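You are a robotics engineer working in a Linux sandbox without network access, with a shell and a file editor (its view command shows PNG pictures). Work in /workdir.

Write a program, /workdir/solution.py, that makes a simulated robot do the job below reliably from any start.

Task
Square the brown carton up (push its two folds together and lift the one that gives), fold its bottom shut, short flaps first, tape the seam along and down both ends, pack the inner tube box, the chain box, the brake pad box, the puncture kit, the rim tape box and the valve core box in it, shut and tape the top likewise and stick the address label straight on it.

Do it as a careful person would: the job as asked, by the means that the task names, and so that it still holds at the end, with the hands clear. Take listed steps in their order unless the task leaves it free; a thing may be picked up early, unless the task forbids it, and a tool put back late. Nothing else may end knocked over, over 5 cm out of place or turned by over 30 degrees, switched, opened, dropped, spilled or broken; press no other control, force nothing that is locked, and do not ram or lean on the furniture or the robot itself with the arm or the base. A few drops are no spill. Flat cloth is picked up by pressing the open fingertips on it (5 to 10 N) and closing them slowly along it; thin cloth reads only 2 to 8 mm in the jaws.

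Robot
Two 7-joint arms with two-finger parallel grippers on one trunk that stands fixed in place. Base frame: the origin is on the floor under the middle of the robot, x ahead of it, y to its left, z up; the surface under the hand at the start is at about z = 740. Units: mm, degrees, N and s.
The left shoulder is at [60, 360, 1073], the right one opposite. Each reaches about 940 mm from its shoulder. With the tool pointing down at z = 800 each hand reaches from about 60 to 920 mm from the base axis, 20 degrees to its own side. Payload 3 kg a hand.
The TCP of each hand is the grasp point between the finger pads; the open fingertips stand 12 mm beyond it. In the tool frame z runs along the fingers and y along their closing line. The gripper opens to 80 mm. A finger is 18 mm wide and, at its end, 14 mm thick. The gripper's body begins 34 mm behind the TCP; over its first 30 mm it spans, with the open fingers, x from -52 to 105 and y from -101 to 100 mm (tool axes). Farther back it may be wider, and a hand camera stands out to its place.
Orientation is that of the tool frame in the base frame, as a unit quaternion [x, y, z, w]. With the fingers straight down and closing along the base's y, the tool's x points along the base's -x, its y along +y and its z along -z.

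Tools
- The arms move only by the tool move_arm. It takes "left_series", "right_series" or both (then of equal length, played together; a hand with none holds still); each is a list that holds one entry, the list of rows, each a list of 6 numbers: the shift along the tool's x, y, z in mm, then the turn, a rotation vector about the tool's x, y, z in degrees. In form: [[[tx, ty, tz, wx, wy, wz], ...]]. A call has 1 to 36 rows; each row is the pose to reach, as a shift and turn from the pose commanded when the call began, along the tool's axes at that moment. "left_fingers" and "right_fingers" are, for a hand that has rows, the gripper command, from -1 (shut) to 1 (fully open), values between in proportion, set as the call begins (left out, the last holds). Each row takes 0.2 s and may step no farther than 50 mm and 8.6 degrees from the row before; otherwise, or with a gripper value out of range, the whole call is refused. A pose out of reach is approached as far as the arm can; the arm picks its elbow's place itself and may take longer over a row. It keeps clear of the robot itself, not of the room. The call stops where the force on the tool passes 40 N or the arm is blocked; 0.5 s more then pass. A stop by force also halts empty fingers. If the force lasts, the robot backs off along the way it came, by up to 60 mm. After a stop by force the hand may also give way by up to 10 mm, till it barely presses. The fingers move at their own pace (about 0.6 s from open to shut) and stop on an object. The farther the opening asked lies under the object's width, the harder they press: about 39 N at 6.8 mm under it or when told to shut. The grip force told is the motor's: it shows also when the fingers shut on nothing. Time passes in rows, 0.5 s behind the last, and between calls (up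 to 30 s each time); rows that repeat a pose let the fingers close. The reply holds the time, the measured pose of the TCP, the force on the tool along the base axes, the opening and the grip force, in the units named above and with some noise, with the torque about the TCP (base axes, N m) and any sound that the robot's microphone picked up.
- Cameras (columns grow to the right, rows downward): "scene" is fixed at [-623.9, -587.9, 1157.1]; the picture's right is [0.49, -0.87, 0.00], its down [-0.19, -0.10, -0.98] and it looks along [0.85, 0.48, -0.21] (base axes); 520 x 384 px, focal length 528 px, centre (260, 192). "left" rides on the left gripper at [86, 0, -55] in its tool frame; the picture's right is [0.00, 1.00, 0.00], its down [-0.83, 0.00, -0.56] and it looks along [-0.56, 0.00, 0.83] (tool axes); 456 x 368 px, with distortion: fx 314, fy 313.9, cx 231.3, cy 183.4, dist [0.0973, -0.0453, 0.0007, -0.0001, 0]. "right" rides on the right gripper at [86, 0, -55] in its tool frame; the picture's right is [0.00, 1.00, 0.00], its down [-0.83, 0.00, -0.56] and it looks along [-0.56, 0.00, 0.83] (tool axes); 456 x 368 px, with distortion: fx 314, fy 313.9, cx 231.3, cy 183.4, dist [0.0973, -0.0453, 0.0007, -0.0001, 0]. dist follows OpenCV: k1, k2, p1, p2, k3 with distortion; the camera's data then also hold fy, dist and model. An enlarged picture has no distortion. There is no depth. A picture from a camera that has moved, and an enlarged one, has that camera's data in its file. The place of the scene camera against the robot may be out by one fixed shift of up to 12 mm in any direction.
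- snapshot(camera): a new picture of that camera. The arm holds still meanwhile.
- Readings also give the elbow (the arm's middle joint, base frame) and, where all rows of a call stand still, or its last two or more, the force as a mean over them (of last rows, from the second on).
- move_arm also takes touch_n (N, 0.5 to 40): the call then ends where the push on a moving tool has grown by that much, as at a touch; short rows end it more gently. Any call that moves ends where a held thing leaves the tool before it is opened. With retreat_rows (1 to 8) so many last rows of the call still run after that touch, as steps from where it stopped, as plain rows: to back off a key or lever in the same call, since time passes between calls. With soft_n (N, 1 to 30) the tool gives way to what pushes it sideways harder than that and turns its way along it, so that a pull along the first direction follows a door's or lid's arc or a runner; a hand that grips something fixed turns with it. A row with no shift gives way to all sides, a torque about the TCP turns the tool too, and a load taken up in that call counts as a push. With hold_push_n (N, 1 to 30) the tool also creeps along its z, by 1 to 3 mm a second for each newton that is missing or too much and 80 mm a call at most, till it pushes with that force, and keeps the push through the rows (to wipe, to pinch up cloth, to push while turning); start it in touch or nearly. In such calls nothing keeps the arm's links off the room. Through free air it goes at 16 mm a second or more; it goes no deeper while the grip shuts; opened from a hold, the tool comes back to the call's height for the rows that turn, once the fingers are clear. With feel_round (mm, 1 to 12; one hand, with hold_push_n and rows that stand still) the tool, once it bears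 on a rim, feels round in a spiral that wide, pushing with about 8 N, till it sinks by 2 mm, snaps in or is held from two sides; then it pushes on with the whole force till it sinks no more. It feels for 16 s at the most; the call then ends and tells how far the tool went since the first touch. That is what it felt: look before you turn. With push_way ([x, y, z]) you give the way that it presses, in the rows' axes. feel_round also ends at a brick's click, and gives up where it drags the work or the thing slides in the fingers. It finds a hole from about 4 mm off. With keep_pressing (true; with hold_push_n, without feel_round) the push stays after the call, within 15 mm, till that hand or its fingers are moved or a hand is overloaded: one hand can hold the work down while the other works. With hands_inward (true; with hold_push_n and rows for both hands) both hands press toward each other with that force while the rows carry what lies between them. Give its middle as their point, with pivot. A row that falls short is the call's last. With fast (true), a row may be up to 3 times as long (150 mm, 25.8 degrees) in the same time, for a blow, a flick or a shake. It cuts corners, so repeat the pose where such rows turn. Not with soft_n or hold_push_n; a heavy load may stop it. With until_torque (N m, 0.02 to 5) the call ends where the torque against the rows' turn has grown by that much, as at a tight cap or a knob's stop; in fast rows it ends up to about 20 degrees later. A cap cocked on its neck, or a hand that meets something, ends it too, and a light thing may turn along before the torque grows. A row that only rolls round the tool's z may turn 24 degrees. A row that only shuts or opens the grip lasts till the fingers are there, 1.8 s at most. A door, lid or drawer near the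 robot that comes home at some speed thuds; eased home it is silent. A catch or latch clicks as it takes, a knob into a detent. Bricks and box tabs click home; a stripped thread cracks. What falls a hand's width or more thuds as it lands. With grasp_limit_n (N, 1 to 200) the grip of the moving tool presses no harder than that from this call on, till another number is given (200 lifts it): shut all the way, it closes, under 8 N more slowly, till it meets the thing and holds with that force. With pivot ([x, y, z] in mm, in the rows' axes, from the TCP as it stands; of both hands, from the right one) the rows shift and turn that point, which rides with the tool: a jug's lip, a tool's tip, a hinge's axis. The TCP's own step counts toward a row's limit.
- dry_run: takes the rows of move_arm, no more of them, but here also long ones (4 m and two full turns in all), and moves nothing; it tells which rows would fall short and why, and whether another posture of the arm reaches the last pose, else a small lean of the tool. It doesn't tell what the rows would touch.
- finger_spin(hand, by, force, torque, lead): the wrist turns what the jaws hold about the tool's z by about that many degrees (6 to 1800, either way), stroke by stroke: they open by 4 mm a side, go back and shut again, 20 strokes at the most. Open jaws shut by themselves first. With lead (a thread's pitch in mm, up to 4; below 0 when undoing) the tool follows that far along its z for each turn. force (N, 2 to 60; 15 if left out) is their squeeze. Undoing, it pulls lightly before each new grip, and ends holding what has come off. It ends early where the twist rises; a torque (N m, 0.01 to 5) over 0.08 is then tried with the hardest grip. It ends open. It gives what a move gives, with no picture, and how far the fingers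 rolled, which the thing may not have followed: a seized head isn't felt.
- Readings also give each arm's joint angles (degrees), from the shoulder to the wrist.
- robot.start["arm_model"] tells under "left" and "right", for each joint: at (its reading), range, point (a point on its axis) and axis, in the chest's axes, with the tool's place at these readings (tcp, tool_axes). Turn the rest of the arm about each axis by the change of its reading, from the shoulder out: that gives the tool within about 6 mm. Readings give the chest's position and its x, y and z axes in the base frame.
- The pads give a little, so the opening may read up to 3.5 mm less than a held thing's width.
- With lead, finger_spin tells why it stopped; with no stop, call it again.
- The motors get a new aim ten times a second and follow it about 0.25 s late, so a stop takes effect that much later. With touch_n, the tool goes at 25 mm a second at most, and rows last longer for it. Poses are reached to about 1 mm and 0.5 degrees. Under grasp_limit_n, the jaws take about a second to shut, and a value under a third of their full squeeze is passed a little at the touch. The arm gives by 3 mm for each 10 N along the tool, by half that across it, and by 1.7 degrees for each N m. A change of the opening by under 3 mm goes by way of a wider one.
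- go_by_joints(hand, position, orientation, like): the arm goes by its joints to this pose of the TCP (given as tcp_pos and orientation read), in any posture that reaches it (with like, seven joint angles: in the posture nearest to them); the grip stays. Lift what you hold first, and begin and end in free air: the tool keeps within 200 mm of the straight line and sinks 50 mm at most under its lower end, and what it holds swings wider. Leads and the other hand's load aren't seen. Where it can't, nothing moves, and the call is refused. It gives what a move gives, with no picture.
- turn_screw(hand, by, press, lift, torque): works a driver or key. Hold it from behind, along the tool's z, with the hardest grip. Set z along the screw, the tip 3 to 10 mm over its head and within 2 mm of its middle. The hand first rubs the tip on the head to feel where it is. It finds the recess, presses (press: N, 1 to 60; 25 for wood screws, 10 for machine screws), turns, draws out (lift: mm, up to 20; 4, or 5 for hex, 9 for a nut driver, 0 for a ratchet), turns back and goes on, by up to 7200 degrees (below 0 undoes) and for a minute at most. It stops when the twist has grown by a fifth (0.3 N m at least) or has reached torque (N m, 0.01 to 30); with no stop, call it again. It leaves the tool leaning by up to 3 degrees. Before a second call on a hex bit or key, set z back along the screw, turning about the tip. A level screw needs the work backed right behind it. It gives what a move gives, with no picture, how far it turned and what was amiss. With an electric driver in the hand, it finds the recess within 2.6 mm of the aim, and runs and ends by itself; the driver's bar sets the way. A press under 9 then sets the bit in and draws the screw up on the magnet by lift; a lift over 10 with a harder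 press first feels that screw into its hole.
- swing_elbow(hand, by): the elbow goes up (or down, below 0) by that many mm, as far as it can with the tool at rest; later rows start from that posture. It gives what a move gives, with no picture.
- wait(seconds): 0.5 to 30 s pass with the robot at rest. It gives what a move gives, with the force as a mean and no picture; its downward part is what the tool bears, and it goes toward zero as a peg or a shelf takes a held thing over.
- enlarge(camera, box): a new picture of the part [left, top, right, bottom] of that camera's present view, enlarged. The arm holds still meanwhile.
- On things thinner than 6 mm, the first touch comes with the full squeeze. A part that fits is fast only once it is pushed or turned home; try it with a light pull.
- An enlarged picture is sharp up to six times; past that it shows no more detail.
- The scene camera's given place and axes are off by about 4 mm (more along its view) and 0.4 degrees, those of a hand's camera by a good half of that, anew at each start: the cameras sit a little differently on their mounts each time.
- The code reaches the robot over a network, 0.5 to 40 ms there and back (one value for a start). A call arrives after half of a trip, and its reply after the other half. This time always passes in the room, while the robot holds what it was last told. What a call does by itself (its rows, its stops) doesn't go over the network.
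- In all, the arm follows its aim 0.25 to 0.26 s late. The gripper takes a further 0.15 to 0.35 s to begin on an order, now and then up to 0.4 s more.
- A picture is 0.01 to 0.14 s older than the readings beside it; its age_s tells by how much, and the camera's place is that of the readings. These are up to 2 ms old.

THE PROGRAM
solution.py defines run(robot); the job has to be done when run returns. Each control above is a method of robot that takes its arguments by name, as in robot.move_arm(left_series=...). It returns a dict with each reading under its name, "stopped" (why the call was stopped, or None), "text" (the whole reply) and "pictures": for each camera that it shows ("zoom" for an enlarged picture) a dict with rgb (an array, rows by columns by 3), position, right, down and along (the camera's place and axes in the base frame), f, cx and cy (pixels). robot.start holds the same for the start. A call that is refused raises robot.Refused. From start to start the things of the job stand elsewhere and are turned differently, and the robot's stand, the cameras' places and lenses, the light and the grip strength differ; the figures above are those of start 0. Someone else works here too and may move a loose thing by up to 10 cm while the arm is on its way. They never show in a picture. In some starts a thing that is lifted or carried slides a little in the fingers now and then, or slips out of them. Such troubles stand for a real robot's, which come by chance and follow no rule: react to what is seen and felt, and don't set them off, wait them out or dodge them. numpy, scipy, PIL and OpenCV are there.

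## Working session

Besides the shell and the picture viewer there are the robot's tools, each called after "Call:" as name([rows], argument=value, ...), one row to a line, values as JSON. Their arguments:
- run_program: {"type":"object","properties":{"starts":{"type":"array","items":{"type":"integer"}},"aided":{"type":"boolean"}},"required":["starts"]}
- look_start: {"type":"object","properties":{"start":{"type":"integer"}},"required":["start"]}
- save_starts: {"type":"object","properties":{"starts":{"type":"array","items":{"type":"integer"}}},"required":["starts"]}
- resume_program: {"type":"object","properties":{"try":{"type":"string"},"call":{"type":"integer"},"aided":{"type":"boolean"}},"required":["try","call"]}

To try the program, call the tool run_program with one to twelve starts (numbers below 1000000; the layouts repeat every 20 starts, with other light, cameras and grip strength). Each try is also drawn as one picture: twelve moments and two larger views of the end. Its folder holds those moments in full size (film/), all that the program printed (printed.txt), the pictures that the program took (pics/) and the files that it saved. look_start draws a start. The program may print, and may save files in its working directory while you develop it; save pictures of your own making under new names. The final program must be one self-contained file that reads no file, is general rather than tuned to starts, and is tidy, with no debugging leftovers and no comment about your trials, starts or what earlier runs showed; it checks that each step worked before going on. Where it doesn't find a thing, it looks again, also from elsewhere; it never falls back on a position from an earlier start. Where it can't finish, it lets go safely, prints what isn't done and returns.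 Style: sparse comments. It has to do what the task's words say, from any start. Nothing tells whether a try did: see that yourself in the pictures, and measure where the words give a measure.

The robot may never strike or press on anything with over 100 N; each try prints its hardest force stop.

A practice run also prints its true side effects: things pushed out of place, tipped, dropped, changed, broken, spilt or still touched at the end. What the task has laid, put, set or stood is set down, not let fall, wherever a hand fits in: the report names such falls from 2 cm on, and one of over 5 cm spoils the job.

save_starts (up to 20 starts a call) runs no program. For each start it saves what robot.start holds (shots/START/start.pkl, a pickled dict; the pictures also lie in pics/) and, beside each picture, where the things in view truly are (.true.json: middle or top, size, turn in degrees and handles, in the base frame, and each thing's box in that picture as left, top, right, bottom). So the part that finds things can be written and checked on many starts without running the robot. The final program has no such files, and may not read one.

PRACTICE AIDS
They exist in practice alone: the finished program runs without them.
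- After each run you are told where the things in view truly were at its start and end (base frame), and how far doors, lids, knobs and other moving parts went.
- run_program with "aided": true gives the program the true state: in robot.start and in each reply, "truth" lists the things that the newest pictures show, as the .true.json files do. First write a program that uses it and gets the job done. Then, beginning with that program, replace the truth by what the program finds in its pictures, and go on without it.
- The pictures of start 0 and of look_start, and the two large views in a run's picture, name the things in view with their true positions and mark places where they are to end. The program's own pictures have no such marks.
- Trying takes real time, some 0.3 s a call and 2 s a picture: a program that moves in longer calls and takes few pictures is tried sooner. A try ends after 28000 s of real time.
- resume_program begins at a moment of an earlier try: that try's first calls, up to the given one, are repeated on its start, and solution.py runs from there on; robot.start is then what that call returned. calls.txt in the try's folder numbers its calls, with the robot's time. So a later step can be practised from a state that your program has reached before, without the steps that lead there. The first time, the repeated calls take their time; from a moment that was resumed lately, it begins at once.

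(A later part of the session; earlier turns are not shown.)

```bash
cd /workdir; sed -n 280,362p src/f_job.py; cat src/z_run.py
```

```text
                   gaps=dict(zip(hands, (40, 80))), then=folds(*opening[::7]))
        seen, share = fit([(v, v.card, flat_model) for v in map(bot.look, HANDS)], p, (15, 15, 10))
        if share < 0.3 or np.linalg.norm(seen[:2] - p[:2]) > 12:
            raise Failed('the flat carton has been moved')
        bot.move(**folds((2, 0, -110, 12, 14), (2, 0, -110, -7, 14), (2, 0, -110, -7, 8)), step=12)
        bot.move(**folds((2, 0, -110, -7)), step=4, hold=1)
        bot.move(**folds((2, 0, -110, 7)), step=2, hold=2)
        if min(side * bot.force(hand) @ flat[1][:, 1] for hand, side in zip(hands, (1, -1))) < 4:
            raise Failed('the fingers do not bear on the two folds')
        self.tube, bot.above = mul(flat, (-slide * Y, np.eye(3))), TABLE + 190
        bot.move(**folds(*opening), step=10, hold=2)
        bot.move(**folds(*lowering), step=10, hold=2)
        plus, minus = folds((92, 5, -110 - slide, -10), (92, 5, -110 - slide, -12, 8), (92, 5, -110 - slide, -70, 50)).values()
        bot.move(**dict(zip(hands, (plus[0], minus[1]))), step=4)
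        bot.move(**dict(zip(hands, (up(plus[0], 100), minus[2]))))
        self.see_tube()
        if abs(self.shear) > 35:
            raise Failed('the carton does not stay open')

    def see_tube(self):
        p = self.seek('squared carton', lambda views: find_tube(views, place_of(self.tube)), *self.around(self.tube, 157))
        self.tube, self.shear = spot(*p[:3]), p[3]

    def stand_up(self):
        """Stands the tube on its top flaps."""
        if self.carton is not None:
            return
        tube = mul(self.tube, (TUBE_GRIP * sin(self.shear) * Y, np.eye(3)))
        hands, rolls = self.hands_at(tube), self.plan_clamp(tube)[1]
        order = 1 if hands == HANDS else -1
        standing = mul((0 * Z, rot(Z, 90 - 90 * order)), TUBE_STANDING)
        work = joined(carried(both(on_tube, (-15, rolls)), standing)[::order], both(on_short, (self.rim, 0), (self.rim, 170)),
                      both(on_end, (-20, self.rim - 27, 15)))
        goal = self.plan(tube, range(72, 97, 8), work)
        grip = TUBE_GRIP * Z, np.eye(3)
        ends = mul(tube, grip), mul(mul(goal, standing), grip)
        way = [mul(at_height(between(*ends, k), TABLE + 215), inv(grip)) for k in np.linspace(0, 1, 13)]
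        held = self.clamp(tube, lambda side, press: on_tube(side, press, rolls), [*way[::4], mul(goal, standing)], hands, 72, 8)
        self.bot.above = TABLE + 280
        self.bot.move(**dict(zip(hands, carried(held, *way))), step=25)
        self.carton = goal
        self.set_down(mul(goal, standing), held, both(on_tube, (-20, rolls)), hands)
        self.see_carton()

    def fold_shorts(self):
        """Bends both short flaps in so far that they stay down."""
        rim, end = self.rim, 170 if self.rim == RIM_BOTTOM_UP else 135
        begin = round(min(self.flaps[:2])) if min(self.flaps[:2]) < -15 else 0
        self.start_at(on_short, (rim, begin, 0, 20), (rim, end), 80)
        self.sweep(on_short, [(rim, a) for a in (*range(begin, 0, 8), *range(5, end, 10), end)], step=10, hold=2)
        self.sweep(on_short, [(rim, a) for a in range(end, 69, -15)], step=20)
        self.flaps[:2] = 90 if rim == RIM_BOTTOM_UP else 70
        self.see_carton()
        if min(self.flaps[:2]) < 50:
            raise Failed('the short flaps do not stay down')

    def to_station(self):
        self.carry(self.station())
        self.see_carton()

    def fold_longs(self):
        """Folds both long flaps over the short ones; they spring back about half way."""
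        bot, rim, carton = self.bot, self.rim, self.carton
        begin = [round(a) if a < -15 else 0 for a in self.flaps[2:]]

        def arc(side, a):
            return [mul(carton, on_long(side, rim, b)) for b in (*range(a, 0, 8), *range(0, 91, 10))]
        if self.flaps[2] > -35 or self.flaps[3] > 15:
            self.start_at(on_long, (rim, min(begin), 0, 20), (rim, 90), 60)
            bot.move(arc(1, min(begin)), arc(-1, min(begin)), step=10, hold=2)
        else:
            # The goods keep the short flaps from being bent far in, so one hand holds them down at first.
            bot.travel(mul(carton, on_shorts(40)), mul(carton, on_long(-1, rim, begin[1], 0, 30)), gaps={'left': 80, 'right': 60},
                       then={'left': arc(1, begin[0])[::4], 'right': arc(-1, begin[0])[::4]})
            bot.move(left=mul(carton, on_shorts(-4)), step=12, hold=1)
            bot.move(right=arc(-1, begin[1]) + [mul(carton, on_long(-1, rim, 90, -3.5))], step=10, hold=2)
            beside = mul(carton, on_long(1, rim, begin[0], 0, 30))
            bot.move(left=[mul(carton, on_shorts(90)), up(beside, 100), beside], gaps=60)
            bot.move(left=arc(1, begin[0]), step=10, hold=2)
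        # A crease that was bent outward before needs longer to set.
        self.sweep(on_long, [(rim, 90, -3.5)], hold=2 if rim == RIM_BOTTOM_UP else 30)
        self.sweep(on_long, [(rim, 70), (rim, 50), (rim, 30), (rim, 30, 20)], step=15)
        self.flaps[2:] = 42


def run(robot):
    job = Job(robot)
    steps = job.steps()
    for done, (name, step) in enumerate(steps):
        try:
            job.attempt(name, step)
        except Failed as trouble:
            print(f'Stopped, because {trouble}. Not done:', '; '.join(name for name, _ in steps[done:]))
            return
    print('The carton is packed, taped and labelled.')
```

```bash
cd /workdir; cat src/e_poses.py src/a_geom.py
```

```text
# ---------------------------------------------------------------- hand poses in the carton's frame
# side is 1 for the left hand and -1 for the right one; press is how far the aim lies inside the card.

TUBE_STANDING = vec(0, 78.5, 126.5), rot(Z, -90) @ rot(Y, 90)
TUBE_GRIP, END_GRIP = 104, 100
GUN_GRIP = vec(-184, 33, 2), DOWN
GUN_WEIGHT, GUN_MIDDLE = 4.2 * Z, vec(68, 19, 0)
PARKED = {'left': (vec(430, 400, 1080), DOWN), 'right': (vec(430, -400, 1080), DOWN)}
LABEL_GRIP_SEED = -34, 8, 2, 161, 80, 56, -31
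PACKING = {  # place of the box's underside, roll and pitch there, pitch and offset of the grasp
    'puncture kit': ((-52, -32, 8), 18, 8, -4, 24),
    'rim tape box': ((-56, 36, 8), 22, 16, 18, -12),
    'valve core box': ((49, 39, 8), 20, 16, 18, -12),
    'brake pad box': ((50, -31, 8), 18, 8, 2, 25),
    'inner tube box': ((3, 0, 4), 0, 8, 8, 0),
    'chain box': ((3, 0, 46), 0, 4, 4, 0),
}


def on_fold(side, x, twist, opening, tip, hinge, press, dz=0):
    """On a fold of the flat carton, opened by `opening`, its lower long wall tipped by `tip` about y = hinge."""
    if side > 0:
        p = vec(x, hinge + 220 * cos(tip) + 3.5 * sin(min(opening, 90)) - press, 2.5 + 220 * sin(tip) + dz)
        return touch(p, lean(Y, np.clip(opening - tip - 48, 0, 70)), (-9, 0, 12))
    p = vec(x, hinge - 150 * cos(opening - tip) + press, 4.4 + 150 * sin(opening - tip) + dz)
    twist *= np.interp(opening, (25, 60), (1, 0))
    return touch(p, rot(X, 9 + tip) @ rot(Z, twist) @ DOWN, (-9 * np.clip(twist / 5, -1, 1), -40, 12))


def squaring(slide):
    """The arguments of on_fold while the carton is opened, pressed past square and let down; its hinge slides."""
    opening = [(a, np.interp(a, (35, 60, 80, 100, 130, 160), (0, 17, 28, 35, 42, 40)),
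                -110 - slide * np.interp(a, (0, 40, 100, 130), (0, 0.23, 0.73, 0.91)),
                np.interp(a, (8, 20, 60, 90), (7, 3.5, 2, 1))) for a in (4, 6, 8, 11, 14, 17, *range(20, 131, 5), 134)]
    return opening, [(a, tip, -110 - slide * (1.18 - a / 500), 1)
                     for a, tip in ((140, 34), (130, 28), (120, 21), (110, 14), (101, 8))]


def on_tube(side, press, rolls):
    return touch(vec(0, side * (113.5 - press), TUBE_GRIP), rot(Y, rolls[side < 0]) @ lean(side * Y, 48), (-9, 0, 12))


def on_end(side, press, height, tilt):
    edge = -9 if tilt < 90 else 9
    return touch(vec(side * (113.5 - press), 0, height - edge), lean(side * X, tilt), (edge, 0, 12))


def on_short(side, rim, a, off=0, away=0):
    """One finger on the outer face of a short flap that is folded inward by a."""
    hinge, out, along, face = flap_frame('short', side, rim, a)
    tilt = np.interp(a, (130, 170), (15, 5))
    R = frame(-Z * cos(tilt) - out * sin(tilt), Y)
    if a < 0:
        return touch(hinge + 72 * along + (1 + off) * face + away * out, R, (0, -side * 58, -10))
    p = hinge + np.interp(a, (0, 30, 110, 150), (50, 42, 42, 33)) * along + (1 + off) * face + away * out
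    return rest(R, -side * 40, -side * 54, p, face)


def on_long(side, rim, a, off=0, away=0):
    """Both fingers on the outer face of a long flap that is folded inward by a."""
    hinge, out, along, face = flap_frame('long', side, rim, a)
    if a < -28:
        return touch(hinge + 76 * along + (3.5 + off) * face + away * out, lean(out, 28), (-9, 0, -18))
    return rest(lean(out, 28), -30, 30, hinge + 45 * along + (3.5 + off) * face + away * out, face)


def in_flap(side, kind, a, off=0):
    """Both fingers on the inner face of a top flap that is bent outward by a."""
    hinge, out, along, face = flap_frame(kind, side, RIM_UPRIGHT, -a)
    return rest(lean(out, np.interp(a, (0, 40), (27, 15))), -27, 27, hinge + (HINGE[kind][3] - 20) * along - off * face, -face)


def on_shorts(dz):
    return rest(lean(Y, 8), -40, 40, vec(0, 48, RIM_UPRIGHT - 0.5 + dz), Z)


def on_seam(rim, dz):
    return touch(vec(-60, 0, rim + 3.5 + dz), lean(X, 0))


def beside_seam(rim, dz):
    return rest(lean(Y, 45), -30, 30, vec(20, 58, rim + 3.5 + dz), Z)


def taping(rim, x, z, tilt, grip=GUN_GRIP):
    """The hand that holds the gun's roller at x along the seam and z over the rim, its handle tilted ahead."""
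    ahead, behind = X * sin(tilt) - Z * cos(tilt), X * cos(tilt) + Z * sin(tilt)
    return mul((vec(x, 0, rim + z), np.column_stack([ahead, behind, np.cross(ahead, behind)])), grip)


def on_label(p, curl=52):
    """The fingers at the label's free end, coming from its right side, the end bent up by `curl`."""
    closing, along = vec(sin(curl), 0, cos(curl)), vec(-cos(curl), 0, sin(curl))
    return touch(vec(*p), frame(Y - along, Y + along))


def box_grasp(name, size):
    pitch, offset = PACKING[name][3:]
    offset = np.clip(offset, 12 - size[0] / 2, size[0] / 2 - 12)
    return touch(vec(0, offset, size[2] / 2 - 12), lean(Y, -pitch))


def box_release(name, size):
    """The hand that sets a box down in the carton, tilted so that the hand's body stays over the opening."""
    (x, y, z), roll, pitch = PACKING[name][:3]
    grasp = box_grasp(name, size)
    R = rot(Y, -roll * np.sign(x)) @ lean(Y, -pitch) @ grasp[1].T
    return mul((vec(x, y, z + np.abs(R[2]) @ (size[1], size[0], size[2]) / 2), R), grasp)


def flipping(start, end, k):
    """The carton's pose and the hands' tilt when the share k of the turn from bottom up to upright is done."""
    level = between(start, end, k)
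    R = level[1] @ rot(X, 180 * k)
    return (level[0] + 190 * Z - R[:, 2] * END_GRIP, R), np.interp(k, (0, 0.35, 0.7, 1), (54, 90, 90, 116))


def both(pose, *cases):
    """The poses of the left and of the right hand for each case."""
    return [[pose(side, *case) for case in cases] for side in (1, -1)]


def joined(*works):
    return [sum(poses, []) for poses in zip(*works)]


def carried(hands, *cartons):
    return [[mul(carton, pose) for carton in cartons for pose in poses] for poses in hands]


class Roller:
    """Guides the tape gun's roller over the carton by feel. Places and forces are (x, z), as in `taping`."""

    def __init__(self, bot, carton, rim, droop):
        self.bot, self.carton, self.rim = bot, carton, rim
        self.grip = GUN_GRIP[0], lean(-X, droop)
        self.at, self.tilt, self.push, self.normal, self.feeds = vec(0, 0), 0, vec(0, 0), 0, False

    def go(self, x, z, tilt, step=6, turn=7.5):
        bot, self.at, self.tilt = self.bot, vec(x, z), tilt
        bot.move(right=mul(self.carton, taping(self.rim, x, z, tilt, self.grip)), step=step, turn=turn, hold=1)
        self.feeds |= bot.heard('rip')
        axes = mul(bot.pose('right'), inv(self.grip))[1]
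        ahead = (bot.force('right') + GUN_WEIGHT) @ axes[:, 0]
        # Across the handle, the torque tells the force better than the force reading does.
        torque = 1000 * vec(*bot.reply['right_torque']) + np.cross(axes @ GUN_MIDDLE, GUN_WEIGHT)
        behind = (GUN_GRIP[0][1] * ahead - torque @ axes[:, 2]) / GUN_GRIP[0][0]
        self.push = (axes @ (ahead, behind, 0) @ self.carton[1])[::2]

    def advance(self, length, want, tilt=None, **pace):
        """One step along the surface, pressing more or less so that the push nears `want`."""
        out = vec(cos(self.normal), sin(self.normal))
        give = 0.3 + cos(self.normal - self.tilt) ** 2
        at = self.at + length * vec(-out[1], out[0]) + np.clip((self.push @ out - want) * give, -3, 6) * out
        self.go(*at, self.tilt if tilt is None else tilt, **pace)
        if self.bot.gap('right') > 27:
            raise Failed('the roller is caught')

    def follow(self, normals, length, want, until):
        """Rolls on over a surface whose normal lies between the two angles."""
        for _ in range(20):
            if until(*self.at):
                return
            turn = wrap(bearing(self.push) + 8 - self.normal) if np.linalg.norm(self.push) > 1.5 else 30
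            self.normal = np.clip(self.normal + np.clip(turn, -40, 30), *normals)
            self.advance(length, want)
        raise Failed('the roller does not follow the carton')
"""Squares, packs, tapes and labels a carton with two arms, guided by the hand cameras."""
import contextlib
import functools
import itertools

import cv2
import numpy as np
from scipy.spatial.transform import Rotation

TABLE = 740.0
HANDS = ('left', 'right')
X, Y, Z = np.eye(3)


class Failed(Exception):
    """A step did not work; the text says what went wrong."""


class Short(Failed):
    """An arm does not reach a pose."""


class Dropped(Failed):
    """A thing has slipped out of the fingers."""


# ---------------------------------------------------------------- geometry
# A pose is a pair (position, rotation matrix); angles are in degrees.

def vec(*v):
    return np.array(v, float)


def unit(v):
    return v / np.linalg.norm(v)


def sin(a):
    return np.sin(np.radians(a))


def cos(a):
    return np.cos(np.radians(a))


def wrap(a, period=360):
    return (a + period / 2) % period - period / 2


def heading(a):
    return vec(cos(a), sin(a), 0)


def bearing(v):
    return np.degrees(np.arctan2(v[1], v[0]))


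def skew(a):
    return np.array([[0, -a[2], a[1]], [a[2], 0, -a[0]], [-a[1], a[0], 0]])


def rot(axis, a):
    k = skew(axis)
    return np.eye(3) + sin(a) * k + (1 - cos(a)) * k @ k


def angle(R):
    return np.degrees(np.arccos(np.clip((np.trace(R) - 1) / 2, -1, 1)))


def frame(z, x):
    z = unit(z)
    x = unit(x - z * (x @ z))
    return np.column_stack([x, skew(z) @ x, z])


def lean(out, a):
    """Tool pointing down with its camera toward `out` and its wrist leaning that way by `a`."""
    return frame(-Z * cos(a) - out * sin(a), out * cos(a) - Z * sin(a))


def spot(x, y, yaw, z=TABLE):
    return vec(x, y, z), rot(Z, yaw)


def mul(a, b):
    return a[0] + a[1] @ b[0], a[1] @ b[1]


def inv(a):
    return -a[1].T @ a[0], a[1].T


def apply(pose, points):
    return pose[0] + np.asarray(points, float) @ pose[1].T


def shift(pose, d):
    return pose[0] + d, pose[1]


def up(pose, d):
    return shift(pose, d * Z)


def at_height(pose, z):
    return up(pose, z - pose[0][2])


def between(a, b, k):
    turn = Rotation.from_matrix(a[1].T @ b[1]).as_rotvec()
    return a[0] + (b[0] - a[0]) * k, a[1] @ Rotation.from_rotvec(k * turn).as_matrix()


def eased(a, b, n=12):
    """Poses from a to b that start and end slowly."""
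    return [between(a, b, (1 - cos(180 * (k + 1) / n)) / 2) for k in range(n)]


def touch(p, R, at=(0, 0, 12)):
    """The pose that puts the tool's point `at` on p."""
    return p - R @ vec(*at), R


def rest(R, y0, y1, p, n):
    """The pose in which the fingertips between tool y0 and y1 lie on the plane (p, n), over p."""
    tips = np.array([(x, y, 12) for x in (-9, 9) for y in (y0, y1)]) @ R.T
    mid = tips.mean(0)
    return p - mid + n * (mid @ n - (tips @ n).min()), R


def block(xs, ys, zs):
    return np.array(list(itertools.product(xs, ys, zs)), float)


def disc(x, y, r, zs):
    return np.array([(x + r * cos(a), y + r * sin(a), z) for a in range(0, 360, 15) for z in zs])


DOWN = lean(-X, 0)
```

```bash
cd /workdir; cat src/b_arm.py
```

```text
# ---------------------------------------------------------------- arms and room

def solid(pose, xs, ys, zs, radius=0):
    """A box in the frame `pose`, widened in x and y by `radius` with round corners."""
    low, high = np.array([xs, ys, zs], float).T
    return mul(pose, ((low + high) / 2, np.eye(3))), (high - low) / 2, radius


def clearance(points, solids):
    """The least distance from the points to the solids, negative inside, 60 at most."""
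    least = 60.0
    for (centre, R), half, radius in solids:
        q = np.abs((points - centre) @ R) - half
        q = q[(q < least + radius).all(1)]
        if len(q):
            flat = np.hypot(*np.maximum(q[:, :2], 0).T) + np.minimum(q[:, :2].max(1), 0) - radius
            d = np.hypot(np.maximum(flat, 0), np.maximum(q[:, 2], 0)) + np.minimum(np.maximum(flat, q[:, 2]), 0)
            least = min(least, d.min())
    return least


def crowding(points, solids, want=15):
    return max(0.0, want - clearance(points, solids)) ** 2 * 45 / want ** 2


def wire(corners, step=11):
    """Points along all lines between the corners."""
    lines = [np.linspace(a, b, int(np.linalg.norm(a - b) / step) + 2) for a, b in itertools.combinations(corners, 2)]
    points = np.vstack(lines)
    return points[np.unique(np.round(points / step), axis=0, return_index=True)[1]]


WRIST = vec(0, 0, -207)
HAND_PARTS = (np.vstack([block((-22, 22), (-101, 101), (-34,)), block((-30, 30), (-101, 101), (-64, -98))]),
              block((-52, -30), (-22, 22), (-38, -78)),
              np.vstack([block((x,), (-15, 15), (z,)) for x, z in ((89, -51), (105, -64), (70, -58), (90, -85), (30, -73))]),
              disc(0, 0, 50, (-105, -150, -200))[::2])
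HAND_POINTS = np.vstack([*HAND_PARTS, *(wire(part, 14) for part in HAND_PARTS[:3])])


def hand_points(pose, gap):
    fingers = [(x, s * (gap / 2 + y), z) for s in (1, -1) for x in (-9, 0, 9)
               for y, z in ((0, 12), (14, 12), (15, 0), (19, -11), (24, -22))]
    return apply(pose, np.vstack([HAND_POINTS, fingers]))


def choose(options, troubles):
    """Of (cost, option) pairs, the total and option with the least cost plus the sum of troubles(option)."""
    best = np.inf, None
    for cost, option in sorted(options, key=lambda pair: pair[0]):
        if cost >= best[0]:
            break
        for more in troubles(option):
            cost += more
            if cost >= best[0]:
                break
        else:
            best = cost, option
    return best


class Arm:
    """The kinematics of one arm, for many poses at once."""

    def __init__(self, start, hand):
        model, chest = start['arm_model'][hand], vec(*start['chest position'])
        self.at = vec(*model['at'])
        self.low, self.high = np.array(model['range'], float).T
        self.points = np.array(model['point']) + chest
        self.axes = np.array([unit(vec(*a)) for a in model['axis']])
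        tool = np.array(model['tool_axes'], float)
        self.tool = vec(*model['tcp']) + chest, frame(tool[2], tool[0])
        self.shoulder, self.sense = self.points[0], np.sign(self.axes[0][2])

    def forward(self, q):
        R, t, points, axes = np.tile(np.eye(3), (len(q), 1, 1)), np.zeros((len(q), 3)), [], []
        for point, axis, a in zip(self.points, self.axes, (q - self.at).T):
            points.append(R @ point + t)
            axes.append(R @ axis)
            R = R @ rot(axis, a[:, None, None])
            t = points[-1] - R @ point
        return R @ self.tool[0] + t, R @ self.tool[1], np.stack(points, 1), np.stack(axes, 1)

    def cramped(self, pose):
        """How far the pose has to move ahead for the wrist to keep its distance from the shoulder."""
        x, y, z = apply(pose, WRIST) - self.shoulder
        return max(0, np.sqrt(max(0, 330 ** 2 - y ** 2 - z ** 2)) - x)

    def split(self, pose):
        """The pose as the arm's bearing, a tilt from the vertical and a twist within the last joint's range."""
        z = pose[1][:, 2]
        towards = bearing(apply(pose, WRIST) - self.shoulder)
        tilt = vec(z[1], -z[0], 0) / np.sinc(np.arccos(np.clip(-z[2], -1, 1)) / np.pi)
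        twist = bearing(Rotation.from_rotvec(-tilt).apply(-pose[1][:, 0]))
        middle = towards + 45 * self.sense
        return towards, tilt, middle + wrap(twist - middle)

    def descend(self, poses, seeds):
        """Joint angles for the poses near the seeds, and the strain: zero with room to spare, more near a limit."""
        q = np.clip(np.array(seeds, float), self.low + 1, self.high - 1)
        goal, turn = np.array([p for p, _ in poses]), np.array([R for _, R in poses])
        for k in range(26):
            p, R, points, axes = self.forward(q)
            error = np.hstack([(goal - p) / 300, Rotation.from_matrix(turn @ R.transpose(0, 2, 1)).as_rotvec()])
            J = np.concatenate([np.cross(axes, p[:, None] - points) / 300, axes], 2).transpose(0, 2, 1)
            back = J.transpose(0, 2, 1) @ np.linalg.inv(J @ J.transpose(0, 2, 1) + 1e-3 * np.eye(6))
            u = (2 * q - self.low - self.high) / (self.high - self.low)
            ease = (-0.2 * u ** 5 * (k < 20))[..., None]
            step = (back @ (error[..., None] - J @ ease) + ease)[..., 0]
            step *= 0.35 / np.maximum(np.abs(step).max(1, keepdims=True), 0.35)
            q = np.clip(q + np.degrees(step), self.low + 1, self.high - 1)
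        spare = np.column_stack([q - self.low, self.high - q, (q[:, 3] - 35) / 2, (q[:, 5] + 10) / 2]).min(1)
        return q, np.maximum(10 - spare, 0) ** 2 / 3 + 8 * np.maximum(300 * np.linalg.norm(error, axis=1) - 1, 0)

    def solve(self, poses):
        """Joint angles and strain for each pose, with the elbow up where that will do and else swung aside."""
        seeds = np.array([(self.sense * b, 0, 0, 120, 0, 60, self.sense * (b - t)) for b, _, t in map(self.split, poses)])
        q, strain = self.descend(poses, seeds)
        hard = np.flatnonzero(strain > 6)
        if len(hard):
            swing = vec(0, -55, 0, 35, 0, -20, 0) + self.sense * vec(90, 0, -100, 0, -60, 0, 10)
            other, more = self.descend([poses[i] for i in hard], seeds[hard] + swing)
            better = more + 6 < strain[hard]
            q[hard[better]], strain[hard[better]] = other[better], more[better] + 6
        return q, strain

    def strain(self, poses):
        return self.solve(poses)[1]


class Robot:
    """Moves the hands along poses in the base frame and takes pictures."""

    def __init__(self, robot):
        self.robot, self.reply = robot, robot.start
        self.arm = {h: Arm(robot.start, h) for h in HANDS}
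        self.aim = {h: self.pose(h) for h in HANDS}
        self.above = TABLE + 130
        self.stuck = set()

    def pose(self, hand):
        return vec(*self.reply[hand + '_tcp_pos']), Rotation.from_quat(self.reply[hand + '_orientation']).as_matrix()

    def force(self, hand):
        return vec(*self.reply[hand + '_ft_force'])

    def gap(self, hand):
        return self.reply[hand + '_finger_gap']

    def heard(self, sound):
        return any(sound in line for line in self.reply['text'].splitlines() if line.startswith('heard'))

    def series(self, hand, poses):
        local = [mul(inv(self.aim[hand]), pose) for pose in poses]
        return [[np.r_[p, Rotation.from_matrix(R).as_rotvec(degrees=True)].tolist() for p, R in local]]

    def settle(self, hand):
        """Takes the hand's aim from where it stands, allowing for how the arm gives under load."""
        (p, R), force = self.pose(hand), self.force(hand)
        self.aim[hand] = p - R @ (R.T @ force * (0.15, 0.15, 0.3)) * (np.linalg.norm(force) > 2), R

    def move(self, left=None, right=None, gaps=None, step=40, turn=7.5, hold=0, **options):
        """Moves the hands together through a pose or a list of poses.

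        gaps: the opening of both moving hands, or a dict by hand."""
        ways = {h: w if isinstance(w, list) else [w] for h, w in zip(HANDS, (left, right)) if w is not None}
        if not isinstance(gaps, dict):
            gaps = {} if gaps is None else dict.fromkeys(ways, gaps)
        ways = {h: [self.aim[h]] + ways.get(h, [self.aim[h]]) for h in {**ways, **gaps}}
        rows = {h: [] for h in ways}
        for i in range(max(map(len, ways.values())) - 1):
            legs = {h: (w[min(i, len(w) - 1)], w[min(i + 1, len(w) - 1)]) for h, w in ways.items()}
            n = int(max(max(np.linalg.norm(b[0] - a[0]) / step, angle(a[1].T @ b[1]) / turn)
                        for a, b in legs.values()) + 0.999) or int(i == 0)
            for h, (a, b) in legs.items():
                rows[h] += [between(a, b, (k + 1) / n) for k in range(n)]
        rows = {h: r + r[-1:] * hold for h, r in rows.items()}
        while any(rows.values()):
            n = min([k for h, r in rows.items() for k, (_, R) in enumerate(r) if angle(self.aim[h][1].T @ R) > 170] + [36])
            call = {h + '_fingers': float(np.clip(gap / 40 - 1, -1, 1)) for h, gap in gaps.items()}
            for h, r in rows.items():
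                call[h + '_series'] = self.series(h, r[:n])
                self.aim[h], rows[h] = r[:n][-1], r[n:]
            self.reply = self.robot.move_arm(**call, **options)
            short = [h for h in rows if np.linalg.norm(self.pose(h)[0] - self.aim[h][0]) > 14
                     or angle(self.pose(h)[1].T @ self.aim[h][1]) > 6]
            if self.reply['stopped'] or short:
                for h in HANDS if self.reply['stopped'] else short:
                    self.settle(h)
                if not self.reply['stopped']:
                    self.stuck.update(short)
                    raise Short(f'the {short[0]} hand fell short of a pose')
                if 'touch_n' in options and 'left the tool' not in self.reply['stopped']:
                    return
                self.check()

    def check(self):
        if self.reply['stopped']:
            raise (Dropped if 'left the tool' in self.reply['stopped'] else Failed)(self.reply['stopped'])

    def go(self, hand, pose, seed=None):
        """Goes to a pose by the joints, into the posture that the arm's model picks or the one nearest to a seed."""
        q = (self.arm[hand].solve([pose]) if seed is None else self.arm[hand].descend([pose], [seed]))[0][0]
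        try:
            self.reply = self.robot.go_by_joints(hand=hand, position=pose[0].tolist(), like=q.tolist(),
                                                 orientation=Rotation.from_matrix(pose[1]).as_quat().tolist())
        except self.robot.Refused as refusal:
            raise Short(str(refusal))
        self.settle(hand)
        self.stuck.discard(hand)
        self.check()

    def unwind(self, hand):
        """Undoes the twist that an upper arm gathers over many moves."""
        if abs(self.reply[hand + '_joint angles'][2]) > 20:
            with contextlib.suppress(Short):
                self.go(hand, self.aim[hand])

    def lifted(self, pose, more=0):
        return up(pose, max(0, self.above + more - hand_points(pose, 80)[:, 2].min()))

    def prepare(self, ways):
        """Changes the posture of an arm, in free air, that has fallen short or would fall short of its poses."""
        text = self.robot.dry_run(**{hand + '_series': self.series(hand, poses) for hand, poses in ways.items()})['text']
        for hand, poses in ways.items():
            if hand in self.stuck or f'{hand} hand would fall short' in text:
                q, strain = self.arm[hand].solve(poses)
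                with contextlib.suppress(Short):
                    self.move(**{hand: self.lifted(self.aim[hand], 30)})
                    self.go(hand, self.aim[hand], q[strain.argmax()])

    def routes(self, goals):
        """By hand, poses on the way to its goal that keep every part of it over the level `above`."""
        ways = {}
        for hand, goal in goals.items():
            ends = [np.r_[pose[0], tilt, twist] for pose in (self.aim[hand], goal) for _, tilt, twist in [self.arm[hand].split(pose)]]
            ways[hand] = [self.lifted((v[:3], Rotation.from_rotvec(v[3:6]).as_matrix() @ rot(Z, v[6]) @ DOWN))
                          for v in np.linspace(*ends, 4)]
        if len(ways) == 2 and max(angle(way[0][1].T @ way[-1][1]) for way in ways.values()) > 20:
            # The hands turn only while they are well apart.
            apart = [(apply(a, -70 * Z) - apply(b, -70 * Z)) * (1, 1, 0) for a, b in zip(*ways.values())]
            push = [unit(d) * max(0, 320 - np.linalg.norm(d)) / 2 for d in apart]
            ways = {hand: [way[0], *(shift(pose, side * d) for pose, d in zip(way, push)), way[-1]]
                    for (hand, way), side in zip(ways.items(), (1, -1))}
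        for k in range(1, len(ways[hand]) - 1):
            ahead = max(self.arm[hand].cramped(way[k]) for hand, way in ways.items())
            for way in ways.values():
                way[k] = shift(way[k], ahead * X)
        return ways

    def travel(self, left=None, right=None, gaps=None, then=None):
        """Moves the hands through free air: up, across and down.

        then: by hand, equally many poses that have to be reached afterwards."""
        goals = {hand: goal for hand, goal in zip(HANDS, (left, right)) if goal is not None}
        for hand in goals:
            self.settle(hand)
        if any(np.hypot(*(goal[0] - self.aim[hand][0])[:2]) > 25 or angle(self.aim[hand][1].T @ goal[1]) > 10
               for hand, goal in goals.items()):
            ways = self.routes(goals)
            try:
                self.move(**ways, gaps=gaps, step=48, turn=8.4)
            except Short:
                for hand, way in ways.items():
                    self.go(hand, up(way[-2], 60), self.arm[hand].solve(way[-1:])[0][0])
                self.move(**{hand: way[-1] for hand, way in ways.items()}, gaps=gaps)
            gaps = None
        if then:
            self.prepare({hand: [goals[hand], *poses] for hand, poses in then.items()})
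        if gaps is not None or any(np.linalg.norm(goal[0] - self.aim[hand][0]) > 0.5 for hand, goal in goals.items()):
            self.move(**goals, gaps=gaps)

    def look(self, hand):
        picture = self.robot.snapshot(camera=hand)['pictures'][hand]
        other = HANDS[hand == 'left']
        tool, gap = self.pose(other), self.gap(other)
        hidden = [apply(tool, part * 1.1) for part in (*HAND_PARTS, block((-12, 12), (-gap / 2 - 20, gap / 2 + 20), (-34, 14)))]
        return View(picture, self.pose(hand), self.gap(hand), hidden)
```

```bash
cd /workdir; cat src/c_vision.py src/d_things.py
```

```text
# ---------------------------------------------------------------- vision

CAMERA_AT = vec(86, 0, -55)
CAMERA_ALONG = unit(vec(-0.5614, 0, 0.8275))
MAT_TINT = vec(-0.12, -0.11)
CARD_TINT = vec(0.31, -0.18)


def camera_pose(target, side, tilt, distance):
    """The hand pose that looks at `target` from the direction `side`, `tilt` off the vertical."""
    along = -Z * cos(tilt) - side * sin(tilt)
    down = Z * -sin(tilt) + side * cos(tilt)
    world = np.column_stack([np.cross(-down, along), -down, along])
    R = world @ np.column_stack([Y, np.cross(CAMERA_ALONG, Y), CAMERA_ALONG]).T
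    return target - along * distance - R @ CAMERA_AT, R


def ramp(v, low, high):
    return np.clip((v - low) / (high - low), 0, 1).astype(np.float32)


def fill(shape, outlines):
    mask = np.zeros(shape, np.uint8)
    for points in outlines:
        points = np.round(np.clip(points, -2e4, 2e4) * 16).astype(np.int32)
        cv2.fillConvexPoly(mask, cv2.convexHull(points), 1, shift=4)
    return mask


def sample(image, uv, border=0.0):
    uv = np.clip(uv, -9999, 9999).astype(np.float32)
    return cv2.remap(image, uv[..., 0], uv[..., 1], cv2.INTER_LINEAR,
                     borderMode=cv2.BORDER_CONSTANT, borderValue=border)


class View:
    """A picture without distortion, with its colours taken relative to the bench mat."""

    def __init__(self, picture, tool, gap, hidden=()):
        self.K = np.array([[picture['f'], 0, picture['cx']],
                           [0, picture.get('fy', picture['f']), picture['cy']], [0, 0, 1]])
        self.eye = vec(*picture['position'])
        self.axes = np.column_stack([picture['right'], picture['down'], picture['along']])
        dist = vec(*picture.get('dist', [0] * 5))
        self.rgb = cv2.undistort(np.ascontiguousarray(picture['rgb']), self.K, dist)
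        self.shape = self.rgb.shape[:2]
        fingers = [apply(tool, block((-14, 13), (s * (gap / 2 - 2), s * (gap / 2 + 24)), (-34, 14)))
                   for s in (1, -1)]
        inside = cv2.undistort(np.full(self.shape, 255, np.uint8), self.K, dist) > 250
        self.valid = (inside & (self.mask(fingers + list(hidden)) == 0)).astype(np.float32)

        log = np.log(cv2.GaussianBlur(self.rgb.astype(np.float32), (0, 0), 0.7) + 6)
        tint = log[..., [0, 2]] - log[..., 1:2]
        light = log.mean(2)
        grey = self.mask([apply(tool, block((-4, 8), (s * (gap / 2 + 4), s * (gap / 2 + 12)), (-25, 6)))
                          for s in (1, -1)])
        mat = np.median(tint[grey > 0], 0) + MAT_TINT
        for radius in (0.09, 0.07, 0.05, 0.05):
            is_mat = (np.linalg.norm(tint - mat, axis=2) < radius) & (self.valid > 0)
            if is_mat.sum() > 2000:
                mat = np.median(tint[is_mat], 0)
        tint[np.median(self.rgb, 2) > 247] = mat - MAT_TINT
        self.red, self.blue = np.moveaxis((tint - mat).astype(np.float32), 2, 0)
        light -= np.median(light[is_mat] if is_mat.any() else light)
        weight = is_mat.astype(np.float32)
        self.light = light - cv2.blur(light * weight, (91, 91)) / (cv2.blur(weight, (91, 91)) + 0.02)

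    def project(self, points):
        q = (points - self.eye) @ self.axes
        return q[..., :2] / np.maximum(q[..., 2:], 5) * self.K.diagonal()[:2] + self.K[:2, 2]

    def mask(self, parts):
        return fill(self.shape, [self.project(p) for p in parts
                                 if ((p - self.eye) @ self.axes[:, 2]).min() > 5])

    def onto(self, points, z):
        """Where the rays through these points meet the level z."""
        d = points - self.eye
        return self.eye + d * (z - self.eye[2]) / np.minimum(d[..., 2:], -1)

    def values(self, image, points):
        """The image's values at those of the points that are in sight."""
        uv = self.project(np.asarray(points, float))[None]
        return sample(image, uv)[sample(self.valid, uv) > 0.99]

    def hues(self):
        r, b = self.red, self.blue
        return {'blue': ramp(b - r, 0.1, 0.25) * ramp(b, 0.1, 0.2),
                'red': ramp(r + b, 0.3, 0.45) * ramp(r - b, 0.15, 0.3),
                'green': ramp(-r, 0.05, 0.12) * ramp(-b, 0.03, 0.08),
                'yellow': ramp(-b - r, 0.1, 0.25) * ramp(r, 0.05, 0.12)}

    def card(self):
        along = (self.red * CARD_TINT[0] + self.blue * CARD_TINT[1]) / (CARD_TINT @ CARD_TINT)
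        across = np.abs(self.red * CARD_TINT[1] - self.blue * CARD_TINT[0]) / np.linalg.norm(CARD_TINT)
        return ramp(along, 0.25, 0.8) * ramp(across / np.maximum(along, 1), 0.22, 0.14)

    def thing(self):
        return np.maximum(ramp(np.hypot(self.red, self.blue), 0.05, 0.13), ramp(self.light, 0.25, 0.4))

    def grey(self):
        return ramp(np.hypot(self.red + MAT_TINT[0], self.blue + MAT_TINT[1]), 0.13, 0.07)

    def white(self):
        return self.grey * ramp(self.light, 0.15, 0.4)


def search(view, score, model, guess, yaws, radius, ring=14, count=1):
    """The best places (contrast, x, y, yaw) for the outline of model((x, y, yaw)) near a guess."""
    parts = model((*guess, yaws[0]))
    z = np.mean([p[:, 2].mean() for p in parts])
    extent = min(np.linalg.norm(view.onto(np.vstack(parts), z)[:, :2] - guess, axis=1).max(), 500)
    step = np.clip(extent / 25, 3.5, 8)
    half = int((extent + 2 * ring) / step)
    n = half + int(radius / step)
    a, b = np.meshgrid(*[np.arange(-n, n + 1) * step] * 2)
    uv = view.project(np.dstack([a + guess[0], b + guess[1], np.full_like(a, z)]))
    plan = sample((score - 0.5) * view.valid, uv)
    kernel = cv2.getStructuringElement(cv2.MORPH_ELLIPSE, (2 * round(ring / step) + 1,) * 2)
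    maps = []
    for yaw in yaws:
        outlines = [(view.onto(p, z)[:, :2] - guess) / step + half for p in model((*guess, yaw))]
        inner = fill((2 * half + 1,) * 2, outlines).astype(np.float32)
        outer = cv2.dilate(inner, kernel) - inner
        maps.append(cv2.matchTemplate(plan, inner / inner.sum() - outer / outer.sum(), cv2.TM_CCORR))
    best, which = np.max(maps, 0), np.argmax(maps, 0)
    found = []
    for _ in range(count):
        i, j = np.unravel_index(best.argmax(), best.shape)
        found.append((best[i, j], guess[0] + (j - n + half) * step, guess[1] + (i - n + half) * step,
                      yaws[which[i, j]]))
        best[max(i - 11, 0):i + 12, max(j - 11, 0):j + 12] = -1
    return found


def outline_points(view, parts):
    """Points on the outline of convex parts, as (corner, next corner, share, pixel, outward normal)."""
    uv = view.project(np.vstack(parts))
    first, second, share, start = [], [], [], 0
    for part in parts:
        hull = start + cv2.convexHull(uv[start:start + len(part)].astype(np.float32), returnPoints=False).ravel()
        for a, b in zip(hull, np.roll(hull, -1)):
            n = int(min(np.linalg.norm(uv[b] - uv[a]) / 4 + 0.3, 150))
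            first += [a] * n
            second += [b] * n
            share += [(k + 0.5) / n for k in range(n)]
        start += len(part)
    first, second, share = np.array(first, int), np.array(second, int), np.array(share)[:, None]
    edge = uv[second] - uv[first]
    normal = edge[:, ::-1] * (1, -1) / np.linalg.norm(edge, axis=1, keepdims=True)
    pixel = uv[first] + share * edge
    covered = view.mask(parts).astype(np.float32)
    keep = np.ones(len(pixel), bool)
    for d in (-3, 2, 5) if len(pixel) else ():
        probe = (pixel + d * normal)[None]
        keep &= (sample(view.valid, probe)[0] > 0.99) & ((d < 0) | (sample(covered, probe)[0] < 0.5))
    return first[keep], second[keep], share[keep], pixel[keep], normal[keep]


def fit(sights, guess, spread, reaches=(14, 10, 7, 5, 4, 3, 3)):
    """Moves the outline of model(p) onto the score's edges, for each (view, score, model) in sights.

    Returns p and the share of the visible outline that lies on an edge. Blur may swell the outline evenly."""
    p = np.array(guess, float)
    prior = 1 / np.square([*spread, 0.7])
    nudges = np.diag(np.minimum(spread, 5) / 5)
    for reach in reaches:
        offsets = np.arange(-reach - 2.75, reach + 3, 0.5)
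        where = offsets[6:-5] - 0.25
        shapes, J, gaps, strength = {}, [], [], []
        for view, score, model in sights:
            if model not in shapes:
                shapes[model] = model(p), np.array([np.vstack(model(p + e)) for e in nudges])
            parts, nudged = shapes[model]
            first, second, share, pixel, normal = outline_points(view, parts)
            if not len(pixel):
                continue
            line = pixel[:, None] + offsets[:, None] * normal[:, None]
            total = np.pad(np.cumsum(sample(score, line), 1), ((0, 0), (1, 0)))
            drop = (2 * total[:, 6:-6] - total[:, :-12] - total[:, 12:]) / 6
            drop *= sample(view.valid, line)[:, 11:] > 0.99
            k = np.argmax(drop * (1 - 0.35 * (where / reach) ** 2), 1)
            gaps.append(where[k])
            strength.append(drop[np.arange(len(k)), k])
            moved = (view.project(nudged) - view.project(np.vstack(parts))) / nudges.diagonal()[:, None, None]
            J.append(((moved[:, first] * (1 - share) + moved[:, second] * share) * normal).sum(2).T)
        if not J:
            return p, 0.0
        gaps, strength = np.concatenate(gaps), np.concatenate(strength)
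        J = np.column_stack([np.vstack(J), np.ones(len(gaps))])
        move, pull = np.zeros(len(prior)), prior * np.append(guess - p, 0.7)
        for scale in (reach, reach / 2, reach / 3):
            w = 0.2 * ramp(strength, 0.2, 0.5) / (1 + ((gaps - J @ move) / scale) ** 2) ** 2
            move = np.linalg.solve(J.T @ (J * w[:, None]) + np.diag(prior), J.T @ (w * gaps) + pull)
        p += move[:-1]
    return p, np.sum((np.abs(gaps - J @ move) < 2.5) & (strength > 0.3)) / max(len(gaps), 25)


def find(views, scorer, model, yaws, near=None, radius=330, ring=14, count=1):
    """Candidates (merit, (x, y, yaw)) for a rigid thing, near a place or anywhere in the views."""
    sights = [(view, scorer(view), model) for view in views]
    rough = []
    for view, score, _ in sights:
        guess = view.onto(view.eye + view.axes[:, 2], TABLE)[:2] if near is None else vec(*near[:2])
        rough += [(*hit, view, score) for hit in search(view, score, model, guess, yaws, radius, ring, count)]
    found = []
    for _, x, y, _, view, score in sorted(rough, key=lambda hit: -hit[0])[:2 * count + 1]:
        contrast, *p = search(view, score, model, vec(x, y), yaws, 30, ring)[0]
        p, share = fit(sights, p, (15, 15, 10), (8, 6, 4, 3, 3))
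        found.append((share * min(1, contrast / 0.55), p))
    return sorted(found, key=lambda hit: -hit[0])


# ---------------------------------------------------------------- the things of the job

GOODS = {  # size (long, wide, high) and hue, in the order of packing
    'puncture kit': ((75, 40, 22), 'green'),
    'rim tape box': ((50, 50, 24), 'yellow'),
    'valve core box': ((50, 34, 24), None),
    'brake pad box': ((78, 36, 30), 'red'),
    'inner tube box': ((115, 50, 42), 'blue'),
    'chain box': ((95, 55, 28), None),
}
LABEL_Z = TABLE + 75
GUN_Z = TABLE + 30
RIM_BOTTOM_UP, RIM_UPRIGHT = 177, 101
HINGE = {'long': (Y, 75, 0, 76, 3.5), 'short': (X, 110, -4, 72, 1)}  # outward, offset, drop, length, face


def rigid(*parts, z=TABLE):
    return lambda p: [apply(spot(*p[:3], z), part) for part in parts]


# The flat carton's origin is the middle of its lower long wall; x runs toward the top flaps.
flat_model = rigid(np.vstack([block((-127, 127), (-259,), (4, 12)), block((-127, 127), (-42,), (12,))]),
                   block((-127, 127), (-108, 108), (0, 3.5)),
                   np.vstack([block((-122, 122), (108,), (3, 7)), block((-122, 122), (-40,), (12,))]))
# The gun's origin is its roller; only the red handle and hub are modelled.
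GUN_RED = block((-294, -163), (19.5, 41), (-13, 13)), disc(-105, 57, 37, (24,))
gun_model = rigid(*GUN_RED, z=GUN_Z)
LABEL = block((-57, 57), (-38, 38), (0,))
leaflet_model = rigid(np.vstack([block((0,), (-210, 210), (0,)), block((80,), (-210, 210), (110,))]))


def box_model(size):
    return rigid(block((-size[0] / 2, size[0] / 2), (-size[1] / 2, size[1] / 2), (0, size[2])))


def box_score(hue):
    def score(view):
        other = [v for name, v in view.hues.items() if name != hue] + [view.card * (hue not in ('yellow', 'red'))]
        return view.thing * (1 - cv2.medianBlur(np.max(other, 0), 5))
    return score


def red_score(view):
    return view.hues['red']


def flap_frame(kind, side, rim, a):
    """Hinge point, outward, along the flap and out of its outer face, for a flap folded inward by a."""
    axis, offset, drop = HINGE[kind][:3]
    out = side * axis
    return out * offset + (rim + drop) * Z, out, Z * cos(a) - out * sin(a), out * cos(a) + Z * sin(a)


FLAPS = (('short', 1), ('short', -1), ('long', 1), ('long', -1))


def carton_model(rim):
    """The standing carton for p = (x, y, yaw, shear, the four angles of its upper FLAPS); x runs along the seam."""
    def model(p):
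        parts = [block((-113.5, 113.5), (-78.5, 78.5), (1, rim - 1))]
        for (kind, side), a in zip(FLAPS, p[4:]):
            hinge, out, along, face = flap_frame(kind, side, rim, a)
            half = 108 if kind == 'long' else 73
            parts.append(hinge + block((-half, half), (0, HINGE[kind][3]), (0, 3.5)) @ [skew(Z) @ out, along, face])
        shear = np.array([[1, 0, 0], [sin(p[3]), 1, 0], [0, 0, 1]])
        return [apply(spot(*p[:3]), part @ shear) for part in parts]
    return model


def tube_model(p):
    """The squared carton lying on its long wall, for p = (x, y, yaw, shear)."""
    ends = [(s * 113.5 + z * sin(p[3]), z * cos(p[3])) for s in (1, -1) for z in (0, 157)]
    return [apply(spot(*p[:3]), [(x, y, z) for x in (-125, 125) for y, z in ends])]


def find_box(views, name, free, near=None, tumbled=False):
    """A box on the bench as (x, y, yaw, long, wide, high), among the places that `free` accepts, or None."""
    (a, b, c), hue = GOODS[name]
    best = 0.6, None
    for bias, size in ((1, (a, b, c)), (0.93, (a, c, b)), (0.87, (b, c, a)))[:3 if tumbled else 1]:
        model = box_model(size)
        for merit, p in find(views, box_score(hue), model, np.arange(0, 180, 12.), near, 330 if near is None else 240, 9, 3):
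            if hue:
                inside = [(v.hues[hue], v.mask(model(p)) * v.valid > 0) for v in views]
                merit *= 0.72 + 0.28 * ramp(max(h[m].sum() / max(m.sum(), 300) for h, m in inside), 0, 0.3)
            if merit * bias > best[0] and free(p):
                best = merit * bias, vec(*p, *size)
    return best[1]


def find_flat(views, near=None):
    """The place of the flat carton; the slit between its upper flaps tells the two ends apart."""
    merit, p = find(views, lambda v: v.card, flat_model, np.arange(0, 180, 6.), near)[0]
    turned = vec(*apply(spot(*p), (0, -150, 0))[:2], p[2] - 180)

    def slit(q):
        lines = [[v.values(v.light, apply(spot(*q), block((-110, -90, -70, 70, 90, 110), (y,), (12,))))
                  for y in range(-47, -32)] for v in views]
        return min([np.ptp([np.mean(s) for s in line]) * -1 for line in lines if min(map(len, line)) > 2] + [0])
    p, share = fit([(v, v.card, flat_model) for v in views], min(p, turned, key=slit), (9, 9, 5), (6, 4, 3))
    return p if min(merit, share) > 0.45 else None


def find_tube(views, near):
    """The place and shear of the squared carton lying on its side, or None."""
    _, p = find(views, lambda v: v.card, lambda q: tube_model((*q, 0)), near[2] + np.arange(-24, 25, 6.), near, 130)[0]
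    p, share = fit([(v, v.card, tube_model) for v in views], (*p, 0), (15, 15, 10, 15))
    return p if share > 0.5 else None


def find_carton(views, rim, near, flaps):
    """The standing carton's p for carton_model, or None; a flap that does not show keeps its given angle."""
    model = carton_model(rim)
    merit = 0
    for shear in (0, 24, -24):
        more, q = find(views, lambda v: v.card, lambda q: model((*q, shear, *flaps)), near[2] + np.arange(-24, 25, 6.), near, 130)[0]
        if more > merit + 0.1 or not shear:
            merit, p = more, vec(*q, shear, *flaps)
        if merit > 0.7:
            break
    sights = [(v, v.card, model) for v in views]
    gains = [(v, (v.card - 0.5) * v.valid) for v in views]

    def cover(q):
        return sum(gain[v.mask(model(q)) > 0].sum() for v, gain in gains)

    def refine(q):
        for _ in range(2):
            for k, expected in enumerate(flaps, 4):
                trials = [np.r_[q[:k], a, q[k + 1:]] for a in (expected, *range(-90, 91, 9))]
                q = max(trials, key=lambda trial: cover(trial) - 3 * abs(trial[k] - expected))
            q, share = fit(sights, q, (15, 15, 10, 4, 10, 10, 10, 10), (10, 7, 5, 4, 3, 3))
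        return q, share
    guesses = [p] if np.linalg.norm(p[:2] - near[:2]) < 8 else [p, vec(*near, 0, *flaps)]
    p, share = max(map(refine, guesses), key=lambda pair: cover(pair[0]))
    return p if share > 0.5 else None


def find_gun(views, near=None):
    merit, p = find(views, red_score, gun_model, np.arange(-180, 180, 6.), near, 400 if near is None else 260)[0]
    return p if merit > 0.5 else None


def handle_edge(view, tool):
    """A point, in the tool's frame, on the upper edge of the held gun's handle; its width tells its distance."""
    points, middle = [], int(view.K[0, 2])
    for row in range(180, 231, 5):
        red = view.hues['red'][row] > 0.5
        a, b = middle - np.argmin(red[middle::-1]), middle + np.argmin(red[middle:])
        ray = view.axes @ np.linalg.solve(view.K, ((a + b) / 2, row, 1))
        points.append(view.eye + ray * view.K[0, 0] * 22 / max(b - a - 1, 1))
    return apply(inv(tool), np.median(points, 0))


def find_label(views, near=None, z=LABEL_Z):
    radius = 330 if near is None else 100
    merit, p = find(views, lambda v: v.white, rigid(LABEL, z=z), np.arange(-90, 90, 8.), near, radius, count=2)[0]
    return vec(*p[:2], wrap(p[2], 180)) if merit > 0.6 else None


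def find_leaflet(views, near):
    """The place of the foot of the slanting leaflet behind the work, or None."""
    hits = [search(v, (v.thing + v.grey) / 2, leaflet_model, near, np.arange(-25, 26, 5.), 200, 25)[0] for v in views]
    fits = [fit([(v, v.thing, leaflet_model) for v in views], (x, y, yaw + turn), (40, 60, 10), (24, 18, 12, 8, 5))
            for contrast, x, y, yaw in sorted(hits)[-3:] for turn in (-7, 0, 7) if contrast > 0.15]
    p, share = max(fits, key=lambda pair: pair[1], default=(None, 0))
    return p if share > 0.3 else None


def find_edge(views):
    """How far ahead the bench begins."""
    xs, begins = np.arange(100., 600, 2), []
    for view in views:
        mat = (1 - view.thing) * view.valid
        for y in view.eye[1] + np.arange(-150, 151, 30):
            line = sample(mat, view.project(block(xs, (y,), (TABLE,)))[None])[0] > 0.7
            runs = np.flatnonzero(np.convolve(line, np.ones(8), 'valid') == 8)
            begins += list(xs[runs[:1]])
    return np.percentile(begins, 20)



def tape_contrast(views, carton, rim):
    """How much more orange than the card the middle is, at the worst place on the seam and the two ends."""
    def contrast(view, xs, zs):
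        parts = [view.values(view.red - view.blue, apply(carton, block(xs, ys, zs)))
                 for ys in ((7, 10), (-7, -10), (-50, -42, 42, 50))]
        plus, minus, card = (np.median(part) if len(part) else np.inf for part in parts)
        return min(plus, minus) - card if max(plus, minus) < np.inf else 0
    tops = [max(contrast(view, (x - 4, x, x + 4), (rim + 3.5,)) for view in views) for x in range(-90, 91, 30)]
    ends = [contrast(view, (side * 113.5,), rim - vec(25, 28, 31)) for view, side in zip(views, (1, -1))]
    return min(tops + ends)
```

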